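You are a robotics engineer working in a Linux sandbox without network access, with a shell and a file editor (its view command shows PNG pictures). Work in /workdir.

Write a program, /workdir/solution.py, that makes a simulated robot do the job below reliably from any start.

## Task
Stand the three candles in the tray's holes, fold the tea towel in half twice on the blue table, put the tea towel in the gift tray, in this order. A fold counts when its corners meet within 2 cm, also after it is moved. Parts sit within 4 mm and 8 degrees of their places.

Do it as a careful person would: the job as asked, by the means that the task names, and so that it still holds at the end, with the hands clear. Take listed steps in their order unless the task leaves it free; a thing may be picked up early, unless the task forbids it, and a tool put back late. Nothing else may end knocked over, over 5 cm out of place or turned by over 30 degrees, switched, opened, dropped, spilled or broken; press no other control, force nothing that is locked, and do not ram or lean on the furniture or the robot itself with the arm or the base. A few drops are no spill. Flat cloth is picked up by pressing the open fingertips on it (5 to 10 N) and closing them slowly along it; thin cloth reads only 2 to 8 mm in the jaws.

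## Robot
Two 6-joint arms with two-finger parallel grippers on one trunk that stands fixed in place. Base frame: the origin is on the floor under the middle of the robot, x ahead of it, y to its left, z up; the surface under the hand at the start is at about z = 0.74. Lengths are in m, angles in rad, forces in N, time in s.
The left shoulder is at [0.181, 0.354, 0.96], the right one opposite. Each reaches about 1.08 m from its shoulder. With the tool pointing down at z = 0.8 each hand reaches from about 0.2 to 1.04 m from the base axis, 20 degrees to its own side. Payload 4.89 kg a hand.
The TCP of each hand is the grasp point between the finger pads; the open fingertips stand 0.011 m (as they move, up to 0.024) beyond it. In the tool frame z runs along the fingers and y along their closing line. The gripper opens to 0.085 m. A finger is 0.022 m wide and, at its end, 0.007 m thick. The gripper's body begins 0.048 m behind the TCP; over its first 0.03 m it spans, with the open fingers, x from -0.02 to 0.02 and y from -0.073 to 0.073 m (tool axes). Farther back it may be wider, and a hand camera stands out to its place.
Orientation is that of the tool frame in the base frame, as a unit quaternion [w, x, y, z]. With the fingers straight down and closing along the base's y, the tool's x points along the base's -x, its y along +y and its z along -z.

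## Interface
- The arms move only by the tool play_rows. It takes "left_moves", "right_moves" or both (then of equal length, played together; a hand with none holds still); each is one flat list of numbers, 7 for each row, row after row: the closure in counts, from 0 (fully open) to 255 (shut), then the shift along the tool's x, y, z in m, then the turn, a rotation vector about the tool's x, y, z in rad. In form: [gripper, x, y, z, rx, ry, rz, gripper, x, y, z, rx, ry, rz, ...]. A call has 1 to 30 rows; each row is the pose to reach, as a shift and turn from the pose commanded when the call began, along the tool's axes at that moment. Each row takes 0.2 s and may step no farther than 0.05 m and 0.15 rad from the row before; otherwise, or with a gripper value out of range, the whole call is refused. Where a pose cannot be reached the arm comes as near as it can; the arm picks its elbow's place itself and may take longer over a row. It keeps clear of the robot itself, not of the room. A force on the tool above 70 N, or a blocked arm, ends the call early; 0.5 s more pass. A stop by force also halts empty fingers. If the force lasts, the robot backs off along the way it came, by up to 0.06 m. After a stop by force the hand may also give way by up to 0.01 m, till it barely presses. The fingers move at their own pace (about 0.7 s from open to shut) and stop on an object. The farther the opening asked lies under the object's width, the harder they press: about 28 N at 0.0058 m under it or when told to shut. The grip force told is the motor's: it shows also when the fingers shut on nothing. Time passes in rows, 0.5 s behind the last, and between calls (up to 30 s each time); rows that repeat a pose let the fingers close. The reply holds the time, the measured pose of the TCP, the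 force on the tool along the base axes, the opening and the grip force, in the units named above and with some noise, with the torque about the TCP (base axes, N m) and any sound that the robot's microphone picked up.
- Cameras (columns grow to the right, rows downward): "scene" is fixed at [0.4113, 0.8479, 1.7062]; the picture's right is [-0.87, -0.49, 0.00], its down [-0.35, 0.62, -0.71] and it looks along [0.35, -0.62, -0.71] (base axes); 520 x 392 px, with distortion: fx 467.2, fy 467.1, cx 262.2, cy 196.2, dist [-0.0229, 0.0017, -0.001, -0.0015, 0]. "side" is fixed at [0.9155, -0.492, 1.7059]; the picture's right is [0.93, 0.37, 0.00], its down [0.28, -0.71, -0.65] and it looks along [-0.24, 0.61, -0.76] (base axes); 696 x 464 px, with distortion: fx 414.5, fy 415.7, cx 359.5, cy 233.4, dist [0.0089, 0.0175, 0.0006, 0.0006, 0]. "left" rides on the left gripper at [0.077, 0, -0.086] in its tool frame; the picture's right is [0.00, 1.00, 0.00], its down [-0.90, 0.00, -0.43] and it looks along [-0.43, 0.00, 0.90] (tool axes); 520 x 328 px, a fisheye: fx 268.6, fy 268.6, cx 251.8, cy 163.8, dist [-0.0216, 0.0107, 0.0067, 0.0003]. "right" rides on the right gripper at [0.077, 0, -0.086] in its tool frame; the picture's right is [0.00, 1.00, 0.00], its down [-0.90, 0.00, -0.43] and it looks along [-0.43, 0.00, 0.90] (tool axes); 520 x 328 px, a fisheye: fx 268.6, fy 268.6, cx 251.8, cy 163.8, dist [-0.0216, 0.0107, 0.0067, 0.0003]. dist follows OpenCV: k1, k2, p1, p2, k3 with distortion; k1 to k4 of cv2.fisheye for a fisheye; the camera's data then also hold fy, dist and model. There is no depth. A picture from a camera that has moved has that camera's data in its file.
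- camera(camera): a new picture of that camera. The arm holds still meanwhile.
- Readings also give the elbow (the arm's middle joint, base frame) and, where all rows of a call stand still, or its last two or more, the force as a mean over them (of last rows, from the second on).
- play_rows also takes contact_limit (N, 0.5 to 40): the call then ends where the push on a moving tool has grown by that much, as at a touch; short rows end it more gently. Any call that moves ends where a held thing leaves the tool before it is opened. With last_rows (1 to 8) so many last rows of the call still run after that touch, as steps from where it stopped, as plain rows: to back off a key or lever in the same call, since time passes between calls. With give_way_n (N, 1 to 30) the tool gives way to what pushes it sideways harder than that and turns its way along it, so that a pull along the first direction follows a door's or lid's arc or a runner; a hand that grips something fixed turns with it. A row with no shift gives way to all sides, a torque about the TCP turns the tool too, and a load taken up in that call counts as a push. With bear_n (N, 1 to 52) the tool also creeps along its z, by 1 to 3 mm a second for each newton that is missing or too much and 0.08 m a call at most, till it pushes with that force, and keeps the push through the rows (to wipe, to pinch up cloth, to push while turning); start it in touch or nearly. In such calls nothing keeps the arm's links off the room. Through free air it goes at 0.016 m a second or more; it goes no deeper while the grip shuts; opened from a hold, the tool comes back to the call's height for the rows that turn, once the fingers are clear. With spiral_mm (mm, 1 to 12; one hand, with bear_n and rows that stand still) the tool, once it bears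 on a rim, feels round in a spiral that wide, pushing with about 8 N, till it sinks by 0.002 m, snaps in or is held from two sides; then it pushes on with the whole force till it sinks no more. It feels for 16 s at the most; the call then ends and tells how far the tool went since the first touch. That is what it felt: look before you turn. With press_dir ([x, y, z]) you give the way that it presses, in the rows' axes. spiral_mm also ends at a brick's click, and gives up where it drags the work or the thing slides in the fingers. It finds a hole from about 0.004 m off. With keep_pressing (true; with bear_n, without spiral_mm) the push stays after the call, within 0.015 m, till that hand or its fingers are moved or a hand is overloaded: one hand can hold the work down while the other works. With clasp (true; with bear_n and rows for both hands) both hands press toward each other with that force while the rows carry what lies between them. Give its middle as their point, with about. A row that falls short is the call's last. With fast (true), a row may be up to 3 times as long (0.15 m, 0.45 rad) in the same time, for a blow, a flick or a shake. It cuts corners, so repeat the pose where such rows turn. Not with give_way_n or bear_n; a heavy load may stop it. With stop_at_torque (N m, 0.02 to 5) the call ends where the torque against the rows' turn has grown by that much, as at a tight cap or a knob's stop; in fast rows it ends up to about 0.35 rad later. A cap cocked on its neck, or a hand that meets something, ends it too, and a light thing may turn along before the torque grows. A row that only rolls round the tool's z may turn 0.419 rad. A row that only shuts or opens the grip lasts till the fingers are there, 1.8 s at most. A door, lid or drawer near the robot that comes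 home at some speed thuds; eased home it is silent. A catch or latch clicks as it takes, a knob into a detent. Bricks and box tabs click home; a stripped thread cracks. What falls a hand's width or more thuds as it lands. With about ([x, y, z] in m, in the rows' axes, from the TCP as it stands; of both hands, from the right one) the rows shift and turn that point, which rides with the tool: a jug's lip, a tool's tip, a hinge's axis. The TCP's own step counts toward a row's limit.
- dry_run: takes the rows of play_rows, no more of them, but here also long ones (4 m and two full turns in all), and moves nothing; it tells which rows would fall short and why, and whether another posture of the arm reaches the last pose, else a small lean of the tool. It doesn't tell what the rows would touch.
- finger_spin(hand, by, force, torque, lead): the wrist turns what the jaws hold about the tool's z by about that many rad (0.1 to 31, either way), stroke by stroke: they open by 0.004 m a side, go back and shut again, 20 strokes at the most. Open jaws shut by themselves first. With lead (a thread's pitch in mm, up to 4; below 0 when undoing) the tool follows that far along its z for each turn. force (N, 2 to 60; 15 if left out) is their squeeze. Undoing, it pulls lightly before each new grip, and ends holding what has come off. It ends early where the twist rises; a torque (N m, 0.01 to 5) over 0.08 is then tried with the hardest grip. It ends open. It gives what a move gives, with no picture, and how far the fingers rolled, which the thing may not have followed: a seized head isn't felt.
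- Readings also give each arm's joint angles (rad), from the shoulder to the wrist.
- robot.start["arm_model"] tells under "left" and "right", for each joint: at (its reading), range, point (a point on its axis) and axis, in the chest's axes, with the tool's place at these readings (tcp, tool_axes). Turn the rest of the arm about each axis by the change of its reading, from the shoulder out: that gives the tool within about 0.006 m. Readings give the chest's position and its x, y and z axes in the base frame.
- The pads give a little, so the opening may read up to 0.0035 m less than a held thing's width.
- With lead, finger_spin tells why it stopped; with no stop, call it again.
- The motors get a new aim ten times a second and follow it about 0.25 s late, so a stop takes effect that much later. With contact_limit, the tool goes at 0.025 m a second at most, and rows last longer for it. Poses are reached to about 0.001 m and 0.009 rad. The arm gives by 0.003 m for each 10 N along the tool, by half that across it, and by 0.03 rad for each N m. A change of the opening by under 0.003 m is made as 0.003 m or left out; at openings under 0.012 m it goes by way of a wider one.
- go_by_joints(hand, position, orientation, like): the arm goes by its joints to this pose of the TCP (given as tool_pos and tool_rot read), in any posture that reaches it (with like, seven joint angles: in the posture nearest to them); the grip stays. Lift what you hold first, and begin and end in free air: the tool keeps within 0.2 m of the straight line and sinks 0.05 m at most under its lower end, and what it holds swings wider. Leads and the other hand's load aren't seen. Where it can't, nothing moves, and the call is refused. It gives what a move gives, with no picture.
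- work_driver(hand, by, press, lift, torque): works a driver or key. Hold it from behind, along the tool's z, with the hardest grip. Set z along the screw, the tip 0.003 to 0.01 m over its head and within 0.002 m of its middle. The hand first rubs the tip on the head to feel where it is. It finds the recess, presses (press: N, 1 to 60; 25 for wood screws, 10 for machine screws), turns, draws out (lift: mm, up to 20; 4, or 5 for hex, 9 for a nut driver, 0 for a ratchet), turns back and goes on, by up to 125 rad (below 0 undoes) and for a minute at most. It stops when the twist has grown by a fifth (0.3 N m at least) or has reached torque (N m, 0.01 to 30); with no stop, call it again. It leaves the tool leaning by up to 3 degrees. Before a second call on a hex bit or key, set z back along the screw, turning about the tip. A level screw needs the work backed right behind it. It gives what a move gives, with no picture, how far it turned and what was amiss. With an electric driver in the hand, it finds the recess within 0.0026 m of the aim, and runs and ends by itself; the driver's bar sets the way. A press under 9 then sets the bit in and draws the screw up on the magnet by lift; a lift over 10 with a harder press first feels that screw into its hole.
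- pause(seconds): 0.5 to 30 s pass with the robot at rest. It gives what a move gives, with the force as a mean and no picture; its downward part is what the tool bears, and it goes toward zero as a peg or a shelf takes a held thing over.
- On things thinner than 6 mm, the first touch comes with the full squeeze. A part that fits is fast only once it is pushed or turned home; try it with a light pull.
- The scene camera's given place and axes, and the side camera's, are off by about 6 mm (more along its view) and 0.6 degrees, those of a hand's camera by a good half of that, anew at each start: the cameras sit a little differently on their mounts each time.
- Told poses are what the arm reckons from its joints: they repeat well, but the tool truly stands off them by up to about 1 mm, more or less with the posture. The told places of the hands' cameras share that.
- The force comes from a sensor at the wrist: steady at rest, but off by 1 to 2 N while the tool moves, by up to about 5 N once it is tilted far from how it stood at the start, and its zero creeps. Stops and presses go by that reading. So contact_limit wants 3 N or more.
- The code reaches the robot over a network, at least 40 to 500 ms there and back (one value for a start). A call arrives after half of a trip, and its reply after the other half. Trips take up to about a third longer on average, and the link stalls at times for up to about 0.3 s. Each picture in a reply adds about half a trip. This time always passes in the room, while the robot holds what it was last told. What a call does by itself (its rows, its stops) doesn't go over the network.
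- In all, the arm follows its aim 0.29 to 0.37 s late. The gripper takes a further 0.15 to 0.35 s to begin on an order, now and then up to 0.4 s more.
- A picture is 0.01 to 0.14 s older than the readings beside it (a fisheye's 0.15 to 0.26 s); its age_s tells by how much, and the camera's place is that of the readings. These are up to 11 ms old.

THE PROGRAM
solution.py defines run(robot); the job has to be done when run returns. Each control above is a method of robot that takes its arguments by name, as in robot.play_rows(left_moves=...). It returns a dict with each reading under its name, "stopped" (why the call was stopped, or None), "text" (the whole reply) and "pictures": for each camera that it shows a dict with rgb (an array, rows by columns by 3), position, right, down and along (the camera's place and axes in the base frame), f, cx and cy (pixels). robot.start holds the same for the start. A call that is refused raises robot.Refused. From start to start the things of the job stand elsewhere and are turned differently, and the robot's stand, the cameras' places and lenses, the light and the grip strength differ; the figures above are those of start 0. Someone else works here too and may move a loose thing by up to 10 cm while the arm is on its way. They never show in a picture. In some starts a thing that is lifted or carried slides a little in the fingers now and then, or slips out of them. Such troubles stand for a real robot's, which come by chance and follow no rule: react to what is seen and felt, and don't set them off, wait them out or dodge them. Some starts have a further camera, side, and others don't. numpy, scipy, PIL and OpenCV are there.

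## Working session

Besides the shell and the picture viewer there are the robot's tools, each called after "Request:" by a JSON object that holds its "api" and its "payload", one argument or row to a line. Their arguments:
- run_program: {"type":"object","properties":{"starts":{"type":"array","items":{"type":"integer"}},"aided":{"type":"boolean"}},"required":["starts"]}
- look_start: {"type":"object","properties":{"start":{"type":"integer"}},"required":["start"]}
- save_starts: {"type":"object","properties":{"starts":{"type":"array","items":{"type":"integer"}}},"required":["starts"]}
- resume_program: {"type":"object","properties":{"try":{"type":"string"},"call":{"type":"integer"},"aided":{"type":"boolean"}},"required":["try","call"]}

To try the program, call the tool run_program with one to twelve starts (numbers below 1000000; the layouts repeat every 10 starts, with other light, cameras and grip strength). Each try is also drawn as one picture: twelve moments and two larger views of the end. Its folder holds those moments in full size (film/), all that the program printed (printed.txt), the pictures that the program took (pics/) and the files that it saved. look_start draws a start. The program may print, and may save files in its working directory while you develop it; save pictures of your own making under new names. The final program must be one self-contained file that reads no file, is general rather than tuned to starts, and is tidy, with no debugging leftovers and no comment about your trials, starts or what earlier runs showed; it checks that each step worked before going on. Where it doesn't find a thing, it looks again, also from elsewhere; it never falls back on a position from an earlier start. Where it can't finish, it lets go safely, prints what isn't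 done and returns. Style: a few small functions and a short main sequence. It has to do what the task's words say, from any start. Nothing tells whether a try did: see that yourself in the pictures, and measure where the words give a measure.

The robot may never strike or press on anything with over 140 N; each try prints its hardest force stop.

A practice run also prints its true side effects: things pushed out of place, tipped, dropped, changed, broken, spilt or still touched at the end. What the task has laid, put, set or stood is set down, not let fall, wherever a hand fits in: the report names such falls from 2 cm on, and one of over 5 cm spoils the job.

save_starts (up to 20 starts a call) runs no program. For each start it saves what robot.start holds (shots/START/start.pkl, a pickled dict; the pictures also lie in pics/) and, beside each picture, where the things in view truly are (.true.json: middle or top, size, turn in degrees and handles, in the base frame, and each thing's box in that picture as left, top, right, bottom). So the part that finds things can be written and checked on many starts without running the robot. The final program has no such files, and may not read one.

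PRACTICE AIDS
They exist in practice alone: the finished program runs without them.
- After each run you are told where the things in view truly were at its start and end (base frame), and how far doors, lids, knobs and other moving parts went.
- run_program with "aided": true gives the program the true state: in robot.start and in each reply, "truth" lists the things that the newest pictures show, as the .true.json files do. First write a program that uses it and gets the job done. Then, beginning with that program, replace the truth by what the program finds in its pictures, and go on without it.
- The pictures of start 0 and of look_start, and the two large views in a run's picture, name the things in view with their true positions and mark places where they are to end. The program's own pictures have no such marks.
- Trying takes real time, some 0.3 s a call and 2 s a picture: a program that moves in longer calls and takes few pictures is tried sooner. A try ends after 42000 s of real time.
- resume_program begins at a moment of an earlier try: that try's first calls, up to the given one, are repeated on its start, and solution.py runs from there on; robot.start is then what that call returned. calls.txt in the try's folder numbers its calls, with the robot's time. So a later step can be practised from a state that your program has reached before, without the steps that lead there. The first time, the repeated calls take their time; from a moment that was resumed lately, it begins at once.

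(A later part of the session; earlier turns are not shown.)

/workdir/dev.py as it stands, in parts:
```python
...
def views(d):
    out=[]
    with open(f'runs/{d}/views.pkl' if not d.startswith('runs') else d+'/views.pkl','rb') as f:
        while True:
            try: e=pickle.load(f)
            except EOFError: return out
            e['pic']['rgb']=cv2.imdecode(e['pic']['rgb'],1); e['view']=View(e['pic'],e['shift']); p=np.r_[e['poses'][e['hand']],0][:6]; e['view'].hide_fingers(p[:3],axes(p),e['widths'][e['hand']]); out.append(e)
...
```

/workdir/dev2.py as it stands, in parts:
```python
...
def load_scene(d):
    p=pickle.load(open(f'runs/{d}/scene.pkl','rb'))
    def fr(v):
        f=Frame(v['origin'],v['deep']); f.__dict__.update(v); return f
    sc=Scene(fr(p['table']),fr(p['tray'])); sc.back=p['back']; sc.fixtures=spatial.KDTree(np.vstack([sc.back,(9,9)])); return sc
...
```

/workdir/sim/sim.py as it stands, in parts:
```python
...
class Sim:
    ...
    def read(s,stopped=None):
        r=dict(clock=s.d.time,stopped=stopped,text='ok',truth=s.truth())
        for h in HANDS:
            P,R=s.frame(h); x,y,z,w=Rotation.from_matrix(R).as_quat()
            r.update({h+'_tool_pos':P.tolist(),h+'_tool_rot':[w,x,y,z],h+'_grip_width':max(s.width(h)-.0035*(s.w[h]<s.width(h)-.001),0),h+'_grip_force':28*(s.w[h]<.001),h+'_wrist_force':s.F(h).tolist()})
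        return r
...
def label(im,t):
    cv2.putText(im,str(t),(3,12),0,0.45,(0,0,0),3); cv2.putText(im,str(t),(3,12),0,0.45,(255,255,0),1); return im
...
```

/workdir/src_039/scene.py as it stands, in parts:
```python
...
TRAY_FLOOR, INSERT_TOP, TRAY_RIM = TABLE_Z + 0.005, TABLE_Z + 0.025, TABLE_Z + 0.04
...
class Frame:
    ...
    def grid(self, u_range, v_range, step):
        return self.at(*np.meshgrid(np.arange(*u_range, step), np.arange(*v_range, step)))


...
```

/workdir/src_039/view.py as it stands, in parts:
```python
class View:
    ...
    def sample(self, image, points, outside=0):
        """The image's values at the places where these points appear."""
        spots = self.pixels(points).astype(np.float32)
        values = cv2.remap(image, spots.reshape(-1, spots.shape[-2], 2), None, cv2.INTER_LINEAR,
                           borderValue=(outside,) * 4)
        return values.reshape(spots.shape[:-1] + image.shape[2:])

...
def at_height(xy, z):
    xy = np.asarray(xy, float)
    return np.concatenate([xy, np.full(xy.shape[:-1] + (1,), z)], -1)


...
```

```bash
cd /workdir; for s in 186 187 188 189 191 201; do echo "=== $s"; grep -E '!FOLD|== (over|tail|strip|packet|slid|held|tray|corner)|STRIP|PACKET|AMISS|LAY OUT|SHORT|chosen|CANDLES|share|REFUSED' runs/039_start$s/log.txt | sed -E 's/\[[0-9]+s clk/[/; s/ open [0-9.]+ top [0-9.]+//' | awk '/share/{s=$0; next} /chosen/{sub(/.*chosen/,"  ->"); print s $0; s=""; next} {if(s)print s; s=""; print}' | cut -c1-200; done
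```

```text
=== 186
#72 [ 133.7] CANDLES True
#75 [ 137.4] share 0.25 corners [] straight []  -> l0:0.49/14
#85 [ 169.2] share 0.47 corners [0.97] straight []  -> l0:0.51/14 r2:0.97/5
#100 [ 214.3] share 0.59 corners [0.8] straight []  -> EL3:0.80/0 r2:0.38/47
#112 [ 255.3] share 0.88 corners [0.94, 0.84, 0.75, 0.75] straight [4, 4]
#112 [ 255.3] !FOLD anchor right
#115 [ 258.9] == over [([-1, -4], 0.79), ([-2, -1], 0.73)] span 0.497: [[246, 5, 9], [-244, 3, 2], [-220, 345, 2], [220, 286, 2]] pairs [282, 343, 444, 490, 544, 577]
#129 [ 285.1] == tail [([7, -4], 0.99), ([-6, 1], 0.97)] span 0.493: [[235, 67, 70], [-232, 60, 71], [-241, 1, 3], [244, 0, 0]] pairs [91, 98, 467, 485, 485, 485]
#132 [ 287.0] == tail [([-1, -1], 1.05), ([1, 0], 1.02)] span 0.494: [[224, 25, 59], [-242, 21, 58], [-243, 1, 2], [243, 1, 0]] pairs [59, 66, 466, 472, 486, 488]
#138 [ 296.5] == strip: [[225, -64, 12], [-238, 6, 2], [-237, 5, 1], [249, -31, 0]] pairs [2, 42, 468, 469, 488, 489]
#138 [ 296.5] STRIP depths [177, 180, 185, 186, 192, 195] length 0.490
#142 [ 308.6] AMISS check_strip:1627 < fold_lengthwise:1637
#142 [ 308.6] LAY OUT ['right', 'left']
#150 [ 328.0] share 0.87 corners [0.94, 0.93, 0.93, 0.78] straight [2, 2, 179, 179]
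#150 [ 328.0] !FOLD anchor right
#153 [ 331.5] == over [([-1, -4], 0.94), ([-2, 0], 0.89)] span 0.497: [[247, 285, 9], [-242, 238, 2], [-246, 1, 0], [247, 2, 0]] pairs [237, 283, 491, 493, 543, 568]
#167 [ 359.1] == tail [([1, -3], 0.97), ([-3, 5], 1.0)] span 0.496: [[247, -2, 4], [-244, -1, 0], [-242, 56, 72], [241, 63, 72]] pairs [92, 94, 483, 490, 494, 497]
#170 [ 360.9] == tail [([0, -1], 1.03), ([-2, -1], 1.05)] span 0.496: [[246, -1, 4], [-244, 0, 0], [-245, 22, 60], [238, 21, 60]] pairs [61, 64, 483, 486, 490, 495]
#176 [ 369.1] == strip: [[247, -2, 0], [-244, -1, 0], [-245, 0, 1], [242, -2, 2]] pairs [2, 5, 485, 486, 490, 491]
#176 [ 369.1] STRIP depths [180, 179, 180, 180, 177, 176] length 0.494
#184 [ 388.7] == over [([1, -3], 0.97), ([4, -3], 0.96)] span 0.183: [[-85, -8, 0], [-101, 479, 0], [-99, 480, 1], [-84, -3, 2]] pairs [2, 5, 482, 483, 487, 488]
#199 [ 419.8] == tail [([-23, -2], 1.06), ([-16, -6], 1.0)] span 0.185: [[-79, 74, 81], [-88, 0, 2], [-89, 0, 0], [-79, 77, 75]] pairs [2, 7, 107, 108, 109, 110]
#202 [ 421.6] == tail [([1, -2], 1.14), ([0, -6], 1.13)] span 0.184: [[-79, 34, 66], [-86, 0, 2], [-87, 0, 0], [-79, 39, 62]] pairs [2, 6, 72, 73, 74, 75]
#207 [ 430.2] == packet: [[-85, 4, 4], [-88, 0, 2], [-88, -1, 0], [-84, 12, 5]] pairs [2, 5, 8, 8, 13, 15]
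#207 [ 430.2] PACKET box 256 x 184 fill 0.971 middle [ -4. 125.]
#213 [ 443.1] == slid: [[-85, -18, 4], [-86, -20, -6], [-88, -19, -9], [-84, -9, 5]] pairs [4, 9, 10, 14, 16, 18]
#222 [ 470.0] == held: [[-79, -67, 32], [-82, -71, 37], [-84, -73, 36], [-79, -72, 24]] pairs [3, 7, 9, 9, 13, 13]
#226 [ 477.1] == tray: [[-82, -57, 6], [-83, -57, 8], [-85, -62, 11], [-81, -62, 5]] pairs [2, 5, 6, 6, 7, 8]
#226 [ 477.1] PACKET box 254 x 186 fill 0.933 middle [ -10. -188.]
#228 [ 479.1] == corner APART 9: [[-82, -57, 6], [-83, -57, 8], [-85, -62, 11], [-81, -62, 5]] pairs [2, 5, 6, 6, 7, 8]
#228 [ 479.1] AMISS 
#228 [ 479.1] LAY OUT ['left']
#237 [ 505.6] share 0.25 corners [0.85, 0.77] straight []  -> l3:0.31/248
#247 [ 541.1] share 0.23 corners [] straight []  -> l3:0.42/2
#257 [ 578.6] share 0.41 corners [] straight []  -> l3:0.51/14 r1:0.49/123
#269 [ 615.0] share 0.63 corners [0.99] straight []  -> EL0:0.99/2 r1:0.42/16
#281 [ 645.8] share 0.74 corners [0.96, 0.96] straight []  -> EL3:0.96/2 r2:0.26/54
#293 [ 681.6] share 0.80 corners [0.97, 0.97, 0.85] straight [6, 6]
#293 [ 681.6] !FOLD anchor right
#296 [ 685.1] == over [([1, -3], 0.75), ([0, -1], 0.74)] span 0.493: [[248, 5, 4], [-242, 4, 0], [-175, 232, 16], [212, 282, 4]] pairs [238, 279, 390, 480, 490, 532]
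#310 [ 713.2] == tail [([1, 0], 1.02), ([2, -2], 0.98)] span 0.491: [[240, 64, 60], [-235, 63, 68], [-240, 0, 4], [246, -1, 3]] pairs [87, 90, 475, 486, 487, 490]
#313 [ 715.1] == tail [([-1, 0], 0.93), ([3, -1], 0.92)] span 0.492: [[235, 27, 49], [-242, 23, 56], [-242, 0, 4], [245, -1, 3]] pairs [55, 57, 477, 480, 487, 490]
#319 [ 723.4] == strip: [[240, 6, 10], [-242, 5, 4], [-241, -1, 3], [246, -1, 2]] pairs [6, 12, 481, 482, 487, 488]
#319 [ 723.4] STRIP depths [178, 179, 178, 180, 179, 176] length 0.492
#327 [ 742.9] == over [([-1, -2], 0.98), ([4, -2], 0.87)] span 0.182: [[-78, 1, 10], [-93, 485, 3], [-100, 482, 3], [-85, -5, 1]] pairs [7, 13, 482, 484, 488, 490]
#341 [ 772.6] == tail [([-36, -2], 0.89), ([-27, -1], 1.02)] span 0.181: [[-81, 87, 74], [-73, 0, 1], [-87, 0, 0], [-87, 85, 78]] pairs [7, 14, 114, 115, 115, 115]
#344 [ 774.6] == tail [([6, -1], 0.73), ([1, -3], 1.04)] span 0.181: [[-78, 36, 63], [-72, -1, 1], [-86, -2, 0], [-83, 33, 66]] pairs [7, 14, 73, 74, 74, 75]
#347 [ 776.0] == tail [([-1, -1], 0.82), ([-1, -2], 1.1)] span 0.180: [[-78, 39, 62], [-72, 0, 1], [-86, -1, 0], [-84, 36, 65]] pairs [7, 14, 73, 74, 75, 75]
#352 [ 784.6] == packet: [[-81, 15, 11], [-72, -2, 1], [-86, -2, 0], [-87, 7, 5]] pairs [10, 12, 14, 18, 21, 22]
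#352 [ 784.6] PACKET box 260 x 186 fill 0.967 middle [  2. 122.]
#358 [ 796.6] == slid: [[-83, -10, 11], [-70, -25, -6], [-86, -25, -6], [-88, -18, 4]] pairs [12, 12, 16, 21, 23, 26]
#367 [ 821.8] == held: [[-79, -69, 24], [-63, -80, 40], [-81, -69, 40], [-84, -72, 31]] pairs [9, 10, 16, 21, 24, 25]
#371 [ 829.7] == tray: [[-81, -61, 5], [-62, -61, 10], [-84, -54, 11], [-86, -58, 7]] pairs [6, 6, 10, 20, 23, 24]
#371 [ 829.7] PACKET box 252 x 188 fill 0.927 middle [  -5. -185.]
#373 [ 831.6] == corner APART 14: [[-81, -61, 5], [-62, -61, 10], [-84, -54, 11], [-86, -58, 7]] pairs [6, 6, 10, 20, 23, 24]
#373 [ 831.6] AMISS 
#373 [ 831.6] LAY OUT ['left']
=== 187
#54 [ 94.0] CANDLES True
#57 [ 97.0] share 0.23 corners [0.7] straight []  -> l3:0.70/79
#67 [ 126.9] share 0.39 corners [0.95] straight []  -> l3:0.50/118 r2:0.95/43
#79 [ 158.3] share 0.54 corners [0.91, 0.89] straight []  -> El3:0.54/34 R2:0.89/3
#94 [ 201.6] share 0.87 corners [0.99, 0.92, 0.86] straight [0, 0]
#94 [ 201.6] !FOLD anchor right
#97 [ 205.2] == over [([-1, 0], 0.77), ([-3, -2], 0.9)] span 0.498: [[247, 5, 0], [-248, 1, 0], [-241, 248, 5], [184, 304, 13]] pairs [247, 306, 429, 495, 528, 545]
#111 [ 231.5] == tail [([0, 6], 1.0), ([0, 7], 0.93)] span 0.494: [[246, 56, 65], [-241, 51, 75], [-242, -2, 4], [243, 2, 11]] pairs [76, 89, 485, 487, 491, 495]
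#114 [ 233.3] == tail [([0, 0], 0.93), ([0, 0], 0.97)] span 0.494: [[243, 24, 53], [-243, 18, 61], [-242, -2, 4], [243, 2, 11]] pairs [47, 60, 485, 486, 488, 489]
#120 [ 241.5] == strip: [[246, 5, 2], [-245, -3, 2], [-242, -2, 0], [245, 0, 0]] pairs [4, 5, 487, 488, 490, 491]
#120 [ 241.5] STRIP depths [178, 180, 180, 180, 178, 176] length 0.496
#128 [ 261.2] == over [([6, -9], 1.0), ([1, 0], 0.91)] span 0.185: [[-80, -4, 2], [-109, 468, 2], [-109, 466, 0], [-84, -4, 0]] pairs [3, 4, 471, 471, 473, 473]
#143 [ 290.1] == tail [([-27, -3], 0.94), ([-20, -4], 0.92)] span 0.185: [[-81, 80, 78], [-90, 3, 3], [-87, 0, 3], [-82, 80, 77]] pairs [1, 4, 107, 108, 109, 110]
#146 [ 291.9] == tail [([0, -3], 1.08), ([2, -5], 1.09)] span 0.185: [[-80, 34, 65], [-89, 1, 2], [-87, -2, 3], [-82, 34, 63]] pairs [3, 4, 70, 70, 72, 72]
#151 [ 300.8] == packet: [[-83, 10, 7], [-91, 3, 1], [-87, 0, 2], [-85, 7, 5]] pairs [4, 5, 8, 8, 12, 12]
#151 [ 300.8] PACKET box 260 x 186 fill 0.973 middle [ -3. 126.]
#157 [ 313.1] == slid: [[-83, -13, 5], [-90, -19, -8], [-87, -21, -8], [-86, -16, 3]] pairs [4, 5, 12, 12, 16, 16]
#166 [ 337.6] == held: [[-79, -71, 27], [-85, -75, 33], [-83, -73, 38], [-81, -72, 28]] pairs [2, 6, 7, 9, 10, 12]
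#170 [ 345.4] == tray: [[-80, -58, 5], [-87, -63, 11], [-84, -55, 12], [-83, -58, 8]] pairs [4, 5, 7, 9, 9, 10]
#170 [ 345.4] PACKET box 254 x 188 fill 0.927 middle [  -9. -181.]
#172 [ 347.3] == corner APART 12: [[-80, -58, 5], [-87, -63, 11], [-84, -55, 12], [-83, -58, 8]] pairs [4, 5, 7, 9, 9, 10]
#172 [ 347.3] AMISS 
#172 [ 347.3] LAY OUT ['left']
#181 [ 371.4] share 0.25 corners [] straight []  -> l1:0.19/267
#194 [ 421.4] share 0.24 corners [0.8] straight []  -> l0:0.80/5
#204 [ 451.5] SHORT 0.617 stopped in row 3 (left hand): the held thing left the tool; the commanded pose is now the measured one l:[ 0.78   0.233  0.87  -2.759 -0.001 -0.004] w=0.0000 F=[ 0.1 -1.  -0.
#212 [ 473.0] share 0.24 corners [0.77] straight []  -> l0:0.77/7
#218 [ 491.1] SHORT 0.001 stopped in row 5 (left hand): the held thing left the tool; the commanded pose is now the measured one l:[ 0.804  0.211  0.771 -2.841 -0.001  0.004] w=0.0000 F=[-0.2 -0.7 -0.
#229 [ 521.0] share 0.43 corners [0.9, 0.73] straight []  -> l3:0.73/107 r2:0.90/6
#241 [ 554.3] share 0.39 corners [0.88, 0.72] straight []  -> l1:0.88/12
#251 [ 584.8] share 0.46 corners [0.76, 0.72] straight []  -> l1:0.41/35 r3:0.72/1
#263 [ 614.4] share 0.58 corners [0.97, 0.8, 0.72] straight [27]  -> EL2:0.80/1 R3:0.72/54
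#275 [ 649.9] share 0.90 corners [0.88, 0.78] straight [-5, -5]
#275 [ 649.9] !FOLD anchor right
#278 [ 653.6] == over [([-6, -1], 0.77), ([2, -3], 0.87)] span 0.497: [[-251, 1, 0], [242, 5, 9], [229, 253, 2], [-235, 290, 21]] pairs [249, 290, 465, 493, 542, 555]
#292 [ 680.8] == tail [([1, 3], 0.98), ([3, 3], 0.79)] span 0.489: [[-246, 57, 69], [243, 59, 68], [241, -3, 0], [-240, 0, 12]] pairs [81, 92, 481, 489, 490, 496]
#295 [ 682.7] == tail [([0, -1], 0.9), ([5, -2], 0.61)] span 0.489: [[-249, 24, 58], [239, 23, 56], [241, -2, 0], [-240, 0, 12]] pairs [53, 61, 481, 482, 488, 494]
#301 [ 691.6] == strip: [[-250, 2, 14], [240, -1, 8], [242, -3, 0], [-241, -5, 12]] pairs [8, 12, 481, 483, 490, 492]
#301 [ 691.6] STRIP depths [178, 178, 179, 175, 177, 175] length 0.500
#309 [ 711.5] == over [([1, -7], 1.03), ([4, 2], 0.91)] span 0.182: [[-161, 392, 10], [-84, -1, 8], [-86, -4, 0], [-164, 380, 10]] pairs [9, 13, 389, 392, 400, 403]
#324 [ 741.1] == tail [([-11, 0], 1.07), ([-6, -7], 0.89)] span 0.185: [[-93, 0, 0], [-79, 68, 81], [-82, 67, 82], [-86, -1, 1]] pairs [3, 7, 106, 106, 106, 106]
#327 [ 742.9] == tail [([-1, -3], 1.15), ([3, -5], 0.94)] span 0.186: [[-92, -3, 0], [-81, 32, 66], [-84, 31, 65], [-85, -4, 1]] pairs [3, 7, 73, 73, 74, 75]
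#332 [ 751.7] == packet: [[-93, 0, 0], [-84, 10, 18], [-85, 0, 13], [-86, -2, 1]] pairs [8, 11, 12, 15, 21, 22]
#332 [ 751.7] PACKET box 263 x 184 fill 0.962 middle [ -0. 127.]
#338 [ 764.5] == slid: [[-90, -22, -9], [-84, -16, 10], [-84, -26, 3], [-85, -25, -12]] pairs [7, 12, 14, 15, 21, 24]
#347 [ 789.4] == held: [[-87, -94, 47], [-78, -68, 29], [-79, -68, 40], [-82, -94, 46]] pairs [5, 11, 27, 28, 31, 33]
#351 [ 796.7] == tray: [[-87, -61, 16], [-82, -58, 5], [-83, -55, 12], [-84, -57, 18]] pairs [5, 6, 8, 8, 12, 13]
#351 [ 796.7] PACKET box 256 x 186 fill 0.924 middle [  -5. -187.]
#353 [ 798.5] == corner APART 12: [[-87, -61, 16], [-82, -58, 5], [-83, -55, 12], [-84, -57, 18]] pairs [5, 6, 8, 8, 12, 13]
#353 [ 798.5] AMISS 
#353 [ 798.5] LAY OUT ['left']
=== 188
#55 [ 107.4] SHORT 0.491 stopped in row 4 (right hand): the held thing left the tool; the commanded pose is now the measured one r:[0.746 0.146 0.91  0.696 0.251 0.003] w=0.0300 F=[ 0.3 -0.8 -0.6]
#97 [ 180.6] CANDLES True
#100 [ 183.9] share 0.24 corners [] straight []  -> l0:0.57/10
#110 [ 219.8] share 0.41 corners [0.86] straight []  -> l0:0.55/4 r2:0.86/5
#125 [ 261.0] share 0.57 corners [0.94, 0.74, 0.7] straight [-178]  -> EL3:0.94/4 r2:0.42/18
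#137 [ 297.2] share 0.58 corners [0.99, 0.95] straight []  -> EL0:0.99/3 r2:0.47/32
#149 [ 336.4] share 0.33 corners [0.85] straight []  -> l3:0.85/20
#159 [ 369.6] share 0.48 corners [] straight []  -> l3:0.43/55 r1:0.60/94
#171 [ 403.1] share 0.55 corners [0.94, 0.89, 0.73, 0.72] straight [177, 177]  -> El3:0.45/21 R2:0.89/5
#175 [ 416.4] SHORT 0.000 stopped in row 5 (right hand): the held thing left the tool; the commanded pose is now the measured one l:[0.951 0.362 0.77  0.518 0.001 0.002] w=0.0036 F=[0.3 0.2 0.3]
#175 [ 416.4] SHORT 0.001 stopped in row 5 (right hand): the held thing left the tool; the commanded pose is now the measured one r:[ 0.785 -0.006  0.769  1.243 -0.002 -0.003] w=0.0024 F=[ 0.2 -1.3 -0
#183 [ 435.9] share 0.77 corners [0.95, 0.94, 0.76] straight [-4, -4]
#183 [ 435.9] !FOLD anchor left
#186 [ 441.1] == over [([2, -3], 0.68), ([1, -14], 0.65)] span 0.491: [[245, 6, 0], [-235, 11, 12], [-251, 234, 0], [187, 219, 1]] pairs [220, 223, 438, 470, 480, 545]
#200 [ 474.9] == tail [([6, 1], 0.87), ([-1, 1], 0.95)] span 0.489: [[245, 60, 68], [-222, 64, 60], [-245, -1, 0], [239, 0, 0]] pairs [91, 91, 467, 469, 484, 498]
#203 [ 478.1] == tail [([5, 1], 0.94), ([0, -1], 1.08)] span 0.490: [[248, 21, 56], [-220, 29, 49], [-244, 0, 0], [240, -1, 0]] pairs [61, 62, 463, 468, 484, 496]
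#209 [ 487.5] == strip: [[246, 3, 0], [-228, 10, 12], [-246, -1, 0], [239, -1, 0]] pairs [8, 24, 467, 474, 485, 492]
#209 [ 487.5] STRIP depths [178, 180, 180, 176, 175, 174] length 0.498
#217 [ 508.1] == over [([8, -4], 0.91), ([4, -1], 1.04)] span 0.182: [[111, 466, 1], [74, 13, 12], [84, -5, 0], [116, 459, 0]] pairs [9, 24, 448, 455, 466, 472]
#231 [ 539.5] == tail [([-14, -33], 0.66), ([-34, 27], 0.71)] span 0.184: [[92, 0, 3], [48, 84, 63], [57, 77, 80], [84, 3, 13]] pairs [14, 20, 101, 103, 112, 114]
#234 [ 541.9] == tail [([2, -7], 1.01), ([-2, 0], 1.09)] span 0.185: [[89, -2, 3], [69, 45, 52], [78, 33, 65], [80, 0, 13]] pairs [13, 20, 60, 61, 71, 72]
#239 [ 553.0] == packet: [[93, 0, 2], [76, 24, 16], [84, 7, 9], [85, 1, 10]] pairs [6, 11, 14, 20, 26, 33]
#239 [ 553.0] PACKET box 262 x 188 fill 0.952 middle [ -1. 126.]
#245 [ 568.1] == slid: [[93, -25, -6], [78, -1, 15], [85, -19, 7], [86, -26, 7]] pairs [7, 15, 16, 21, 27, 35]
#254 [ 594.1] == held: [[85, -94, 50], [72, -74, 13], [82, -75, 36], [79, -76, 39]] pairs [4, 22, 24, 25, 27, 44]
#258 [ 602.5] == tray: [[86, -59, 19], [73, -68, 5], [84, -57, 17], [82, -55, 18]] pairs [3, 3, 6, 20, 20, 21]
#258 [ 602.5] PACKET box 254 x 188 fill 0.925 middle [   5. -184.]
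#260 [ 604.6] == corner APART 53: [[86, -59, 19], [73, -68, 5], [84, -57, 17], [82, -55, 18]] pairs [3, 3, 6, 20, 20, 21]
#260 [ 604.6] AMISS 
#260 [ 604.6] LAY OUT ['left']
#269 [ 631.1] share 0.23 corners [0.74, 0.71] straight []  -> l1:0.27/8
#279 [ 665.1] share 0.29 corners [0.88] straight []  -> l0:0.50/18 r1:0.60/120
=== 189
#61 [ 105.3] CANDLES True
#64 [ 108.5] share 0.26 corners [0.76] straight []  -> l3:0.76/5
#74 [ 139.2] share 0.38 corners [0.76] straight []  -> l3:0.44/46 r1:0.76/55
#86 [ 174.1] share 0.54 corners [0.99, 0.98, 0.76] straight []  -> El3:0.46/64 R2:0.98/2
#98 [ 211.0] share 0.73 corners [0.98, 0.98, 0.85] straight [-13, -13]
#98 [ 211.0] !FOLD anchor left
#101 [ 214.9] == over [([0, -4], 0.75), ([2, -5], 0.65)] span 0.492: [[248, 2, 0], [-245, 3, 0], [-243, 249, 0], [176, 172, 17]] pairs [186, 246, 426, 454, 494, 550]
#115 [ 243.9] == tail [([13, 2], 0.93), ([-11, 2], 0.97)] span 0.492: [[251, 60, 68], [-236, 58, 73], [-243, 3, 0], [245, 0, 0]] pairs [91, 92, 487, 488, 490, 502]
#118 [ 245.7] == tail [([3, 0], 1.06), ([-1, -2], 0.96)] span 0.492: [[246, 21, 55], [-241, 22, 59], [-242, 6, 0], [247, -1, 0]] pairs [59, 61, 487, 489, 491, 492]
#124 [ 254.8] == strip: [[247, -2, 1], [-244, 0, 1], [-244, 1, 0], [246, -1, 0]] pairs [1, 2, 490, 490, 491, 491]
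#124 [ 254.8] STRIP depths [176, 178, 178, 180, 178, 178] length 0.493
#132 [ 274.0] == over [([8, -1], 0.89), ([8, -1], 1.0)] span 0.180: [[89, 488, 1], [86, -1, 1], [85, -2, 0], [88, 487, 0]] pairs [1, 2, 488, 488, 489, 489]
#147 [ 303.7] == tail [([-29, 14], 0.95), ([-27, -19], 1.1)] span 0.182: [[89, -1, 0], [100, 91, 73], [99, 91, 72], [80, -2, 11]] pairs [1, 14, 112, 113, 117, 117]
#150 [ 305.6] == tail [([1, -3], 1.06), ([2, -4], 1.16)] span 0.184: [[90, -1, 0], [87, 39, 61], [86, 38, 59], [81, -3, 11]] pairs [2, 14, 63, 65, 71, 73]
#155 [ 314.8] == packet: [[89, -1, 0], [88, 15, 5], [87, 9, 3], [81, -4, 7]] pairs [6, 11, 11, 15, 17, 20]
#155 [ 314.8] PACKET box 261 x 186 fill 0.970 middle [  4. 126.]
#161 [ 327.4] == slid: [[91, -19, -7], [89, -3, 4], [89, -10, 2], [83, -24, 4]] pairs [7, 13, 14, 15, 20, 22]
#170 [ 358.7] == held: [[87, -83, 38], [87, -75, 19], [87, -79, 24], [77, -71, 32]] pairs [6, 15, 15, 17, 17, 21]
#174 [ 365.5] == tray: [[89, -69, 10], [89, -73, 5], [89, -73, 7], [80, -62, 5]] pairs [2, 5, 6, 12, 14, 14]
#174 [ 365.5] PACKET box 256 x 186 fill 0.917 middle [   6. -190.]
#176 [ 367.2] == corner APART 16: [[89, -69, 10], [89, -73, 5], [89, -73, 7], [80, -62, 5]] pairs [2, 5, 6, 12, 14, 14]
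#176 [ 367.2] AMISS 
#176 [ 367.2] LAY OUT ['left']
#185 [ 394.7] share 0.22 corners [0.76, 0.74] straight []  -> l3:0.36/155
#195 [ 428.8] share 0.30 corners [] straight []  -> l3:0.51/109 r2:0.53/34
#207 [ 463.9] share 0.55 corners [0.98] straight []  -> El3:0.34/85 R1:0.98/2
#219 [ 498.3] share 0.58 corners [0.99, 0.73] straight []  -> l2:0.99/3
#232 [ 540.7] share 0.41 corners [0.97] straight []  -> l2:0.50/6 r0:0.97/3
#248 [ 584.5] share 0.59 corners [0.98, 0.84, 0.77] straight []  -> EL1:0.98/4 r0:0.45/50
#260 [ 617.9] share 0.84 corners [0.91, 0.89, 0.88] straight [-174, 8, 8]
#260 [ 617.9] !FOLD anchor left
#263 [ 621.5] == over [([-1, 0], 0.9), ([5, -5], 0.86)] span 0.490: [[-237, 217, 13], [243, 254, 1], [242, 3, 0], [-248, 5, 4]] pairs [212, 251, 481, 490, 525, 550]
#277 [ 650.4] == tail [([3, 7], 1.03), ([-2, -1], 1.0)] span 0.493: [[-245, 0, 1], [245, -2, 0], [240, 54, 74], [-221, 68, 54]] pairs [89, 93, 462, 474, 490, 494]
#280 [ 652.2] == tail [([0, 0], 1.0), ([0, -2], 1.02)] span 0.494: [[-245, 2, 1], [245, -2, 0], [241, 19, 61], [-222, 35, 44]] pairs [58, 65, 464, 471, 490, 490]
#286 [ 665.7] == strip: [[-245, 0, 1], [245, -2, 0], [242, -1, 6], [-228, 13, 15]] pairs [7, 26, 470, 473, 487, 490]
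#286 [ 665.7] STRIP depths [178, 179, 180, 182, 179, 178] length 0.490
#294 [ 685.9] == over [([10, -3], 0.99), ([11, -1], 1.0)] span 0.181: [[86, -5, 1], [85, 488, 0], [83, 484, 7], [74, 13, 15]] pairs [8, 26, 471, 475, 489, 493]
#308 [ 719.2] == tail [([-26, -8], 0.96), ([-28, 3], 1.07)] span 0.182: [[75, 84, 81], [86, -1, 7], [89, 3, 0], [62, 91, 65]] pairs [9, 21, 111, 112, 113, 116]
#311 [ 721.5] == tail [([1, -4], 1.05), ([2, -2], 1.16)] span 0.183: [[80, 33, 66], [85, -2, 7], [88, 2, 0], [67, 44, 54]] pairs [9, 21, 68, 69, 72, 73]
#316 [ 730.8] == packet: [[87, 9, 7], [86, -1, 6], [89, 3, 0], [77, 23, 18]] pairs [8, 10, 10, 20, 29, 30]
#316 [ 730.8] PACKET box 256 x 184 fill 0.976 middle [  1. 127.]
#322 [ 744.7] == slid: [[88, -15, 6], [87, -24, 0], [91, -19, -7], [78, 0, 18]] pairs [9, 11, 14, 22, 31, 34]
#331 [ 770.9] == held: [[83, -68, 27], [78, -68, 31], [85, -78, 36], [71, -71, 10]] pairs [6, 13, 14, 21, 22, 30]
#335 [ 778.3] == tray: [[86, -58, 6], [83, -55, 7], [87, -64, 12], [82, -61, 5]] pairs [4, 5, 6, 9, 9, 11]
#335 [ 778.3] PACKET box 254 x 186 fill 0.917 middle [   7. -185.]
#337 [ 780.0] == corner APART 12: [[86, -58, 6], [83, -55, 7], [87, -64, 12], [82, -61, 5]] pairs [4, 5, 6, 9, 9, 11]
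#337 [ 780.0] AMISS 
#337 [ 780.0] LAY OUT ['left']
=== 191
#53 [ 90.3] CANDLES True
#56 [ 95.5] share 0.25 corners [0.71] straight []  -> l3:0.71/3
#66 [ 127.1] share 0.47 corners [] straight []  -> l3:0.60/38 r1:0.45/11
#78 [ 163.6] share 0.52 corners [0.95, 0.95] straight []  -> El3:0.44/33 R2:0.95/3
#90 [ 198.1] share 0.75 corners [0.98, 0.71] straight [67]
#90 [ 198.1] !FOLD anchor right
#98 [ 215.5] == over [([4, -5], 0.8), ([0, -14], 0.41)] span 0.490: [[247, 1, 0], [-234, 3, 12], [-234, 209, 2], [247, 228, 8]] pairs [207, 227, 481, 481, 525, 530]
#112 [ 240.9] == tail [([9, -9], 0.8), ([-8, 11], 0.95)] span 0.494: [[251, 70, 69], [-217, 48, 79], [-244, 2, 0], [245, 2, 5]] pairs [94, 95, 469, 471, 490, 505]
#115 [ 242.8] == tail [([1, -1], 0.87), ([-1, 1], 1.04)] span 0.494: [[243, 24, 56], [-226, 14, 64], [-244, 2, 0], [246, 3, 5]] pairs [55, 67, 469, 476, 490, 490]
#121 [ 252.6] == strip: [[243, 1, 8], [-233, -6, 7], [-245, 1, 0], [245, 2, 6]] pairs [3, 16, 476, 478, 488, 490]
#121 [ 252.6] STRIP depths [182, 183, 181, 184, 181, 178] length 0.496
#131 [ 284.7] == over [([1, -1], 0.78), ([5, -3], 0.83)] span 0.181: [[-83, 0, 5], [-91, 480, 8], [-84, 492, 0], [-83, -3, 4]] pairs [2, 17, 480, 482, 493, 495]
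#145 [ 312.9] == tail [([-55, -2], 0.74), ([-61, 1], 0.75)] span 0.179: [[-72, 120, 85], [-88, 23, 0], [-84, 0, 0], [-76, 119, 83]] pairs [4, 24, 127, 129, 146, 147]
#148 [ 314.8] == tail [([3, -5], 0.84), ([0, 0], 0.88)] span 0.182: [[-79, 33, 71], [-90, 23, 0], [-86, 0, 0], [-82, 34, 68]] pairs [4, 24, 69, 72, 76, 79]
#153 [ 324.5] == packet: [[-82, 7, 6], [-88, 22, 0], [-84, 0, 0], [-84, 7, 5]] pairs [3, 9, 10, 16, 17, 22]
#153 [ 324.5] PACKET box 258 x 190 fill 0.952 middle [  0. 127.]
#159 [ 336.1] == slid: [[-83, -18, 5], [-90, -3, 0], [-85, -24, -7], [-86, -19, 4]] pairs [3, 12, 14, 17, 17, 22]
#168 [ 364.5] == held: [[-79, -70, 28], [-26, -144, 16], [-82, -77, 42], [-78, -70, 33]] pairs [5, 12, 16, 91, 91, 92]
#172 [ 372.3] == tray: [[-81, -60, 5], [-26, -143, 9], [-83, -55, 13], [-82, -57, 5]] pairs [3, 8, 10, 100, 103, 105]
#172 [ 372.3] PACKET box 258 x 189 fill 0.943 middle [  -9. -186.]
#174 [ 374.2] == corner APART 8: [[-81, -60, 5], [-26, -143, 9], [-83, -55, 13], [-82, -57, 5]] pairs [3, 8, 10, 100, 103, 105]
#174 [ 374.2] AMISS 
#174 [ 374.2] LAY OUT ['left']
#183 [ 402.2] share 0.23 corners [0.88, 0.73] straight []  -> r0:0.40/25
#193 [ 439.4] share 0.25 corners [] straight []  -> l2:0.30/143
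#204 [ 474.4] share 0.34 corners [0.95] straight []  -> l3:0.95/84
#215 [ 512.0] share 0.41 corners [] straight []  -> l1:0.60/80 r0:0.46/88
#227 [ 549.0] share 0.51 corners [0.78] straight []  -> EL2:0.78/5 r3:0.60/18
#232 [ 568.7] SHORT 0.279 stopped in row 5 (left hand): the held thing left the tool; the commanded pose is now the measured one l:[ 0.847 -0.16   0.922 -1.468  0.33   0.22 ] w=0.0000 F=[ 1.7  2.3 -0.
#232 [ 568.7] SHORT 0.242 stopped in row 5 (left hand): the held thing left the tool; the commanded pose is now the measured one r:[ 0.915 -0.559  0.918 -0.39   0.001 -0.004] w=0.0029 F=[ 0.1  0.6 -0.
#240 [ 589.0] share 0.31 corners [0.85] straight []  -> r2:0.85/5
#250 [ 620.9] share 0.28 corners [] straight []  -> l0:0.60/1 r2:0.21/171
#265 [ 664.1] share 0.35 corners [] straight []  -> r1:0.56/3
=== 201
#50 [ 94.8] CANDLES True
#53 [ 100.0] share 0.25 corners [] straight []  -> l3:0.48/5
#63 [ 132.1] share 0.42 corners [0.71] straight []  -> l3:0.71/136 r1:0.41/49
#78 [ 176.4] share 0.58 corners [0.96, 0.92] straight [42]  -> El3:0.45/32 R2:0.96/8
#93 [ 224.3] share 0.61 corners [0.98, 0.74] straight []  -> EL0:0.98/4 R1:0.74/6
#105 [ 266.9] share 0.74 corners [0.85, 0.83] straight [-122, 64]  -> El3:0.43/20 R2:0.83/10
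#117 [ 304.0] share 0.71 corners [0.97, 0.9] straight [58, 58]
#117 [ 304.0] !FOLD anchor right
#125 [ 323.2] == over [([6, 15], 0.61), ([-1, 10], 0.7)] span 0.489: [[251, 14, 0], [-243, 23, 0], [-250, 219, 2], [220, 147, 1]] pairs [137, 195, 475, 479, 494, 541]
#139 [ 349.9] == tail [([1, 69], 0.29), ([1, 69], 0.62)] span 0.000: [[251, 64, 38], [-242, 64, 35], [-243, 71, 0], [232, 92, 0]] pairs [36, 51, 476, 476, 494, 496]
#144 [ 361.0] == tail [([2, 68], 0.34), ([-1, 72], 0.57)] span 0.000: [[251, 62, 37], [-241, 65, 34], [-245, 75, 0], [230, 87, 0]] pairs [36, 49, 473, 475, 492, 497]
#145 [ 363.7] AMISS lay_half:1570 < fold_lengthwise:1636
#145 [ 363.7] LAY OUT ['right', 'left']
#153 [ 385.5] share 0.90 corners [0.94, 0.91, 0.85, 0.76] straight [-112, 66, -112, 66]
#153 [ 385.5] !FOLD anchor right
#161 [ 404.5] == over [([8, -12], 0.61), ([-3, 5], 0.87)] span 0.490: [[262, 285, 1], [-234, 284, 5], [-241, 1, 0], [231, 19, 0]] pairs [268, 283, 472, 497, 535, 578]
#175 [ 432.7] == tail [([-7, -8], 1.02), ([10, -9], 0.8)] span 0.492: [[246, 1, 0], [-242, -2, 0], [-248, 71, 69], [222, 74, 57]] pairs [96, 101, 470, 474, 489, 504]
#178 [ 434.9] == tail [([-1, -1], 1.07), ([2, -1], 0.81)] span 0.493: [[246, 1, 0], [-243, -2, 0], [-244, 24, 56], [224, 32, 46]] pairs [59, 62, 468, 471, 489, 494]
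#184 [ 448.7] == strip: [[247, 0, 0], [-242, -2, 0], [-247, 1, 1], [225, 9, 1]] pairs [6, 24, 468, 472, 489, 494]
#184 [ 448.7] STRIP depths [178, 178, 180, 178, 178, 176] length 0.498
#194 [ 481.3] == over [([8, -6], 0.95), ([5, -1], 0.71)] span 0.184: [[-82, -8, 0], [-88, 488, 0], [-83, 493, 1], [-73, 14, 1]] pairs [7, 24, 474, 478, 496, 501]
#208 [ 510.5] == tail [([-56, -9], 0.92), ([-52, 1], 0.68)] span 0.185: [[-81, 110, 86], [-84, -2, 0], [-90, 7, 0], [-76, 114, 76]] pairs [10, 12, 132, 134, 138, 141]
#211 [ 512.3] == tail [([1, -4], 1.04), ([0, -5], 0.78)] span 0.186: [[-74, 32, 71], [-83, -2, 0], [-89, 7, 0], [-67, 39, 63]] pairs [10, 13, 74, 77, 77, 79]
#216 [ 522.1] == packet: [[-83, 5, 3], [-84, -2, 0], [-90, 7, 0], [-79, 15, 5]] pairs [7, 7, 10, 11, 14, 18]
#216 [ 522.1] PACKET box 256 x 186 fill 0.961 middle [ -2. 122.]
#222 [ 534.0] == slid: [[-85, -16, 2], [-85, -22, -1], [-91, -14, -1], [-80, -6, 4]] pairs [7, 7, 10, 11, 14, 18]
#231 [ 562.7] == held: [[-80, -69, 32], [-81, -69, 35], [-88, -77, 28], [-77, -73, 24]] pairs [3, 9, 12, 12, 13, 13]
#235 [ 570.6] == tray: [[-84, -56, 9], [-83, -54, 11], [-89, -67, 10], [-79, -62, 7]] pairs [3, 7, 9, 11, 12, 14]
#235 [ 570.6] PACKET box 255 x 185 fill 0.935 middle [  -2. -187.]
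#237 [ 572.6] == corner APART 16: [[-84, -56, 9], [-83, -54, 11], [-89, -67, 10], [-79, -62, 7]] pairs [3, 7, 9, 11, 12, 14]
#237 [ 572.6] AMISS 
#237 [ 572.6] LAY OUT ['left']
#246 [ 601.1] share 0.25 corners [0.96] straight []  -> r3:0.54/152
#257 [ 636.4] share 0.33 corners [0.99, 0.88] straight []  -> l1:0.88/75 r0:0.42/120
#269 [ 667.5] share 0.51 corners [] straight []  -> l1:0.46/18
```

```bash
cd /workdir; cat t46.py; cat t58.py; cat dev2.py
```

```text
import sys
exec(open('dev2.py').read())
es=views(sys.argv[1]); pat=sys.argv[2]
ims=[label(np.clip(e['view'].rgb,0,255).astype(np.uint8),f"{e['call']} {e['tag']} {e['hand']}") for e in es if re.match(pat,e['tag'] or '')]
grid(ims,int(sys.argv[3]) if len(sys.argv)>3 else 3)
exec(open('dev2.py').read()); exec(open('src/towel.py').read()); exec(open('src/fold.py').read())
import glob
ims=[]
for d in sorted(x[5:] for b in sys.argv[2:] for x in glob.glob(f'runs/{b}_*')):
    if not os.path.exists(f'runs/{d}/scene.pkl'): continue
    sc=load_scene(d)
    for e in [e for e in views(d) if e['tag']==sys.argv[1]]:
        t=[x for x in e['truth'] or [] if x['name']=='tea towel']
        if not t: continue
        v=e['view']; tc=np.array(t[0]['own_corners']); uv=sc.tray.uv(tc)
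        if np.abs(uv[:,1]+0.06).max()>0.06: continue
        side=np.sign(uv[:,0].mean()); long,short=-sc.tray.deep,-side*sc.tray.left
        sp=corner_spread(sc,v,long,short)
        print(d,'est %.0f'%(1000*sp),'true2D %.0f 3D %.0f'%(1000*spatial.distance.pdist(uv).max(),1000*spatial.distance.pdist(tc).max()),v.dev,np.round(1000*np.c_[uv,tc[:,2]-TRAY_FLOOR]).astype(int).tolist(),'cam',np.round(sc.tray.uv(v.position),2),round(v.position[2],2))
        m=tc[:,:2].mean(axis=0); F=Frame(m,sc.tray.deep); P=F.grid((-0.06,0.06),(-0.07,0.05),0.0004)[::-1,::-1]; z=TRAY_FLOOR+0.008
        im=np.clip(v.sample(v.rgb,at_height(P,z)),0,255).astype(np.uint8).copy(); px=v.pixels(at_height(P,z))
        def at(p): q=np.unravel_index(np.linalg.norm(px-v.pixels(p),axis=-1).argmin(),P.shape[:2]); return int(q[1]),int(q[0])
        for p in tc: cv2.circle(im,at(p),2,(0,0,255) if p[2]==tc[:,2].max() else (0,0,0),-1)
        for k,p in enumerate(v.dev[0]): cv2.circle(im,at(np.r_[sc.tray.at(*np.array(p)/1000),TRAY_FLOOR+(0.01 if k==2 else 0.003)]),5,(255,0,0) if k==2 else (0,160,0),1)
        ims.append(label(im,f'{d[9:]} {1000*sp:.0f}'))
grid(ims,4)
exec(open("/workdir/dev.py").read()); exec(open("/workdir/src/candles.py").read()); exec(open("/workdir/src/towelsee.py").read())
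def load_scene(d):
    p=pickle.load(open(f'runs/{d}/scene.pkl','rb'))
    def fr(v):
        f=Frame(v['origin'],v['deep']); f.__dict__.update(v); return f
    sc=Scene(fr(p['table']),fr(p['tray'])); sc.back=p['back']; sc.fixtures=spatial.KDTree(np.vstack([sc.back,(9,9)])); return sc
def maps(d,pat='.'):
    sc=load_scene(d); es=[e for e in views(d) if e['tag'] and re.match(pat,e['tag'])]; out=[]
    for a,b in zip(es,es[1:]):
        if a['tag']==b['tag'] and a['hand']=='left' and b['hand']=='right':
            c=Cloth(sc,[a['view'],b['view']]); t=[x for e in (a,b) for x in e['truth'] or [] if x['name']=='tea towel']
            out.append((a['tag'],c,np.array(t[-1]['own_corners']) if t else None,sc))
    return out
def draw(c,tc,sc,txt,u0=170):
    im=np.ascontiguousarray(np.clip(c.rgb,0,255).astype(np.uint8))
    if tc is not None:
        for k,p in enumerate(tc):
            q=np.unravel_index(np.linalg.norm(c.grid-p[:2],axis=-1).argmin(),c.mask.shape); cv2.circle(im,(int(q[1]),int(q[0])),4,[(255,0,0),(0,255,0),(0,0,255),(0,0,0)][k],1)
    return label(im[::-1,:u0:-1][40:],txt)
```

```bash
cd /workdir; python3 t58.py corner 039; cp pics/m.png pics/m1.png; cat > t59.py <<'E'
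import sys,glob
exec(open('dev2.py').read())
ims=[]
for d in sorted(x[5:] for x in glob.glob(f'runs/{sys.argv[2]}_*')):
    sc=load_scene(d)
    for e in [e for e in views(d) if e['tag']==sys.argv[1]]:
        t=[x for x in e['truth'] or [] if x['name']=='tea towel']; v=e['view']
        P=sc.tray.grid((-0.125,0.125),(-0.34,-0.03),0.0009)[::-1,::-1]; z=TRAY_FLOOR+0.008
        im=np.clip(v.sample(v.rgb,at_height(P,z)),0,255).astype(np.uint8).copy()
        tc=np.array(t[0]['own_corners']) if t else None
        ims.append(label(im,f"{d[9:]} {1000*spatial.distance.pdist(tc).max():.0f}" if t else d))
grid(ims,5)
E
python3 t59.py tray 039
```

```text
039_start180 est 51 true2D 7 3D 12 ([[81, 118], [125, 92], [116, 91]], 0.21) [[85, -55, 11], [78, -55, 1], [81, -52, 2], [80, -50, 3]] cam [ 0.08 -0.14] 0.95
039_start182 est 24 true2D 22 3D 26 ([[70, -53], [88, -69], [88, -62]], 1.16) [[89, -68, 9], [74, -54, 15], [83, -68, 22], [89, -70, 1]] cam [ 0.08 -0.09] 0.97
039_start184 est 50 true2D 10 3D 12 ([[84, 123], [126, 95], [117, 91]], 0.25) [[89, -64, 4], [86, -70, 3], [85, -71, 1], [80, -69, 11]] cam [ 0.09 -0.16] 0.95
039_start184 est 51 true2D 24 3D 34 ([[82, 121], [126, 95], [117, 92]], 0.22) [[89, -54, 1], [80, -76, 25], [90, -57, 4], [88, -58, 3]] cam [ 0.09 -0.15] 0.95
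039_start185 est 11 true2D 8 3D 13 ([[79, -59], [85, -65], [88, -65]], 1.06) [[85, -61, 2], [81, -59, 5], [83, -67, 12], [83, -61, 1]] cam [ 0.08 -0.1 ] 0.97
039_start186 est 9 true2D 6 3D 8 ([[-82, -57], [-86, -61], [-91, -60]], 1.02) [[-81, -55, 2], [-82, -55, 4], [-84, -60, 7], [-80, -60, 1]] cam [-0.08 -0.09] 0.96
039_start186 est 14 true2D 24 3D 24 ([[-82, -49], [-86, -55], [-72, -56]], 1.33) [[-80, -58, 1], [-61, -58, 6], [-83, -51, 7], [-85, -55, 3]] cam [-0.08 -0.09] 0.96
039_start187 est 12 true2D 9 3D 10 ([[-77, -54], [-83, -62], [-87, -62]], 1.15) [[-76, -57, 1], [-83, -62, 7], [-80, -54, 8], [-79, -57, 4]] cam [-0.08 -0.11] 0.96
039_start187 est 12 true2D 7 3D 13 ([[-77, -54], [-83, -60], [-86, -62]], 1.12) [[-83, -60, 12], [-78, -57, 1], [-79, -54, 8], [-80, -56, 14]] cam [-0.08 -0.11] 0.96
039_start188 est 53 true2D 16 3D 21 ([[77, 104], [125, 82], [117, 83]], 0.21) [[88, -60, 15], [75, -69, 1], [86, -58, 13], [84, -56, 14]] cam [ 0.09 -0.13] 0.95
039_start189 est 16 true2D 14 3D 14 ([[82, -60], [92, -68], [95, -70]], 1.16) [[92, -67, 6], [92, -71, 1], [92, -71, 3], [83, -60, 1]] cam [ 0.09 -0.11] 0.96
039_start189 est 12 true2D 10 3D 11 ([[84, -52], [90, -60], [94, -59]], 1.14) [[88, -54, 2], [85, -51, 3], [89, -60, 8], [84, -57, 1]] cam [ 0.09 -0.1 ] 0.95
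039_start201 est 16 true2D 14 3D 14 ([[-79, -51], [-87, -65], [-89, -63]], 1.06) [[-82, -50, 5], [-81, -48, 7], [-87, -61, 6], [-78, -56, 3]] cam [-0.09 -0.06] 0.96
```

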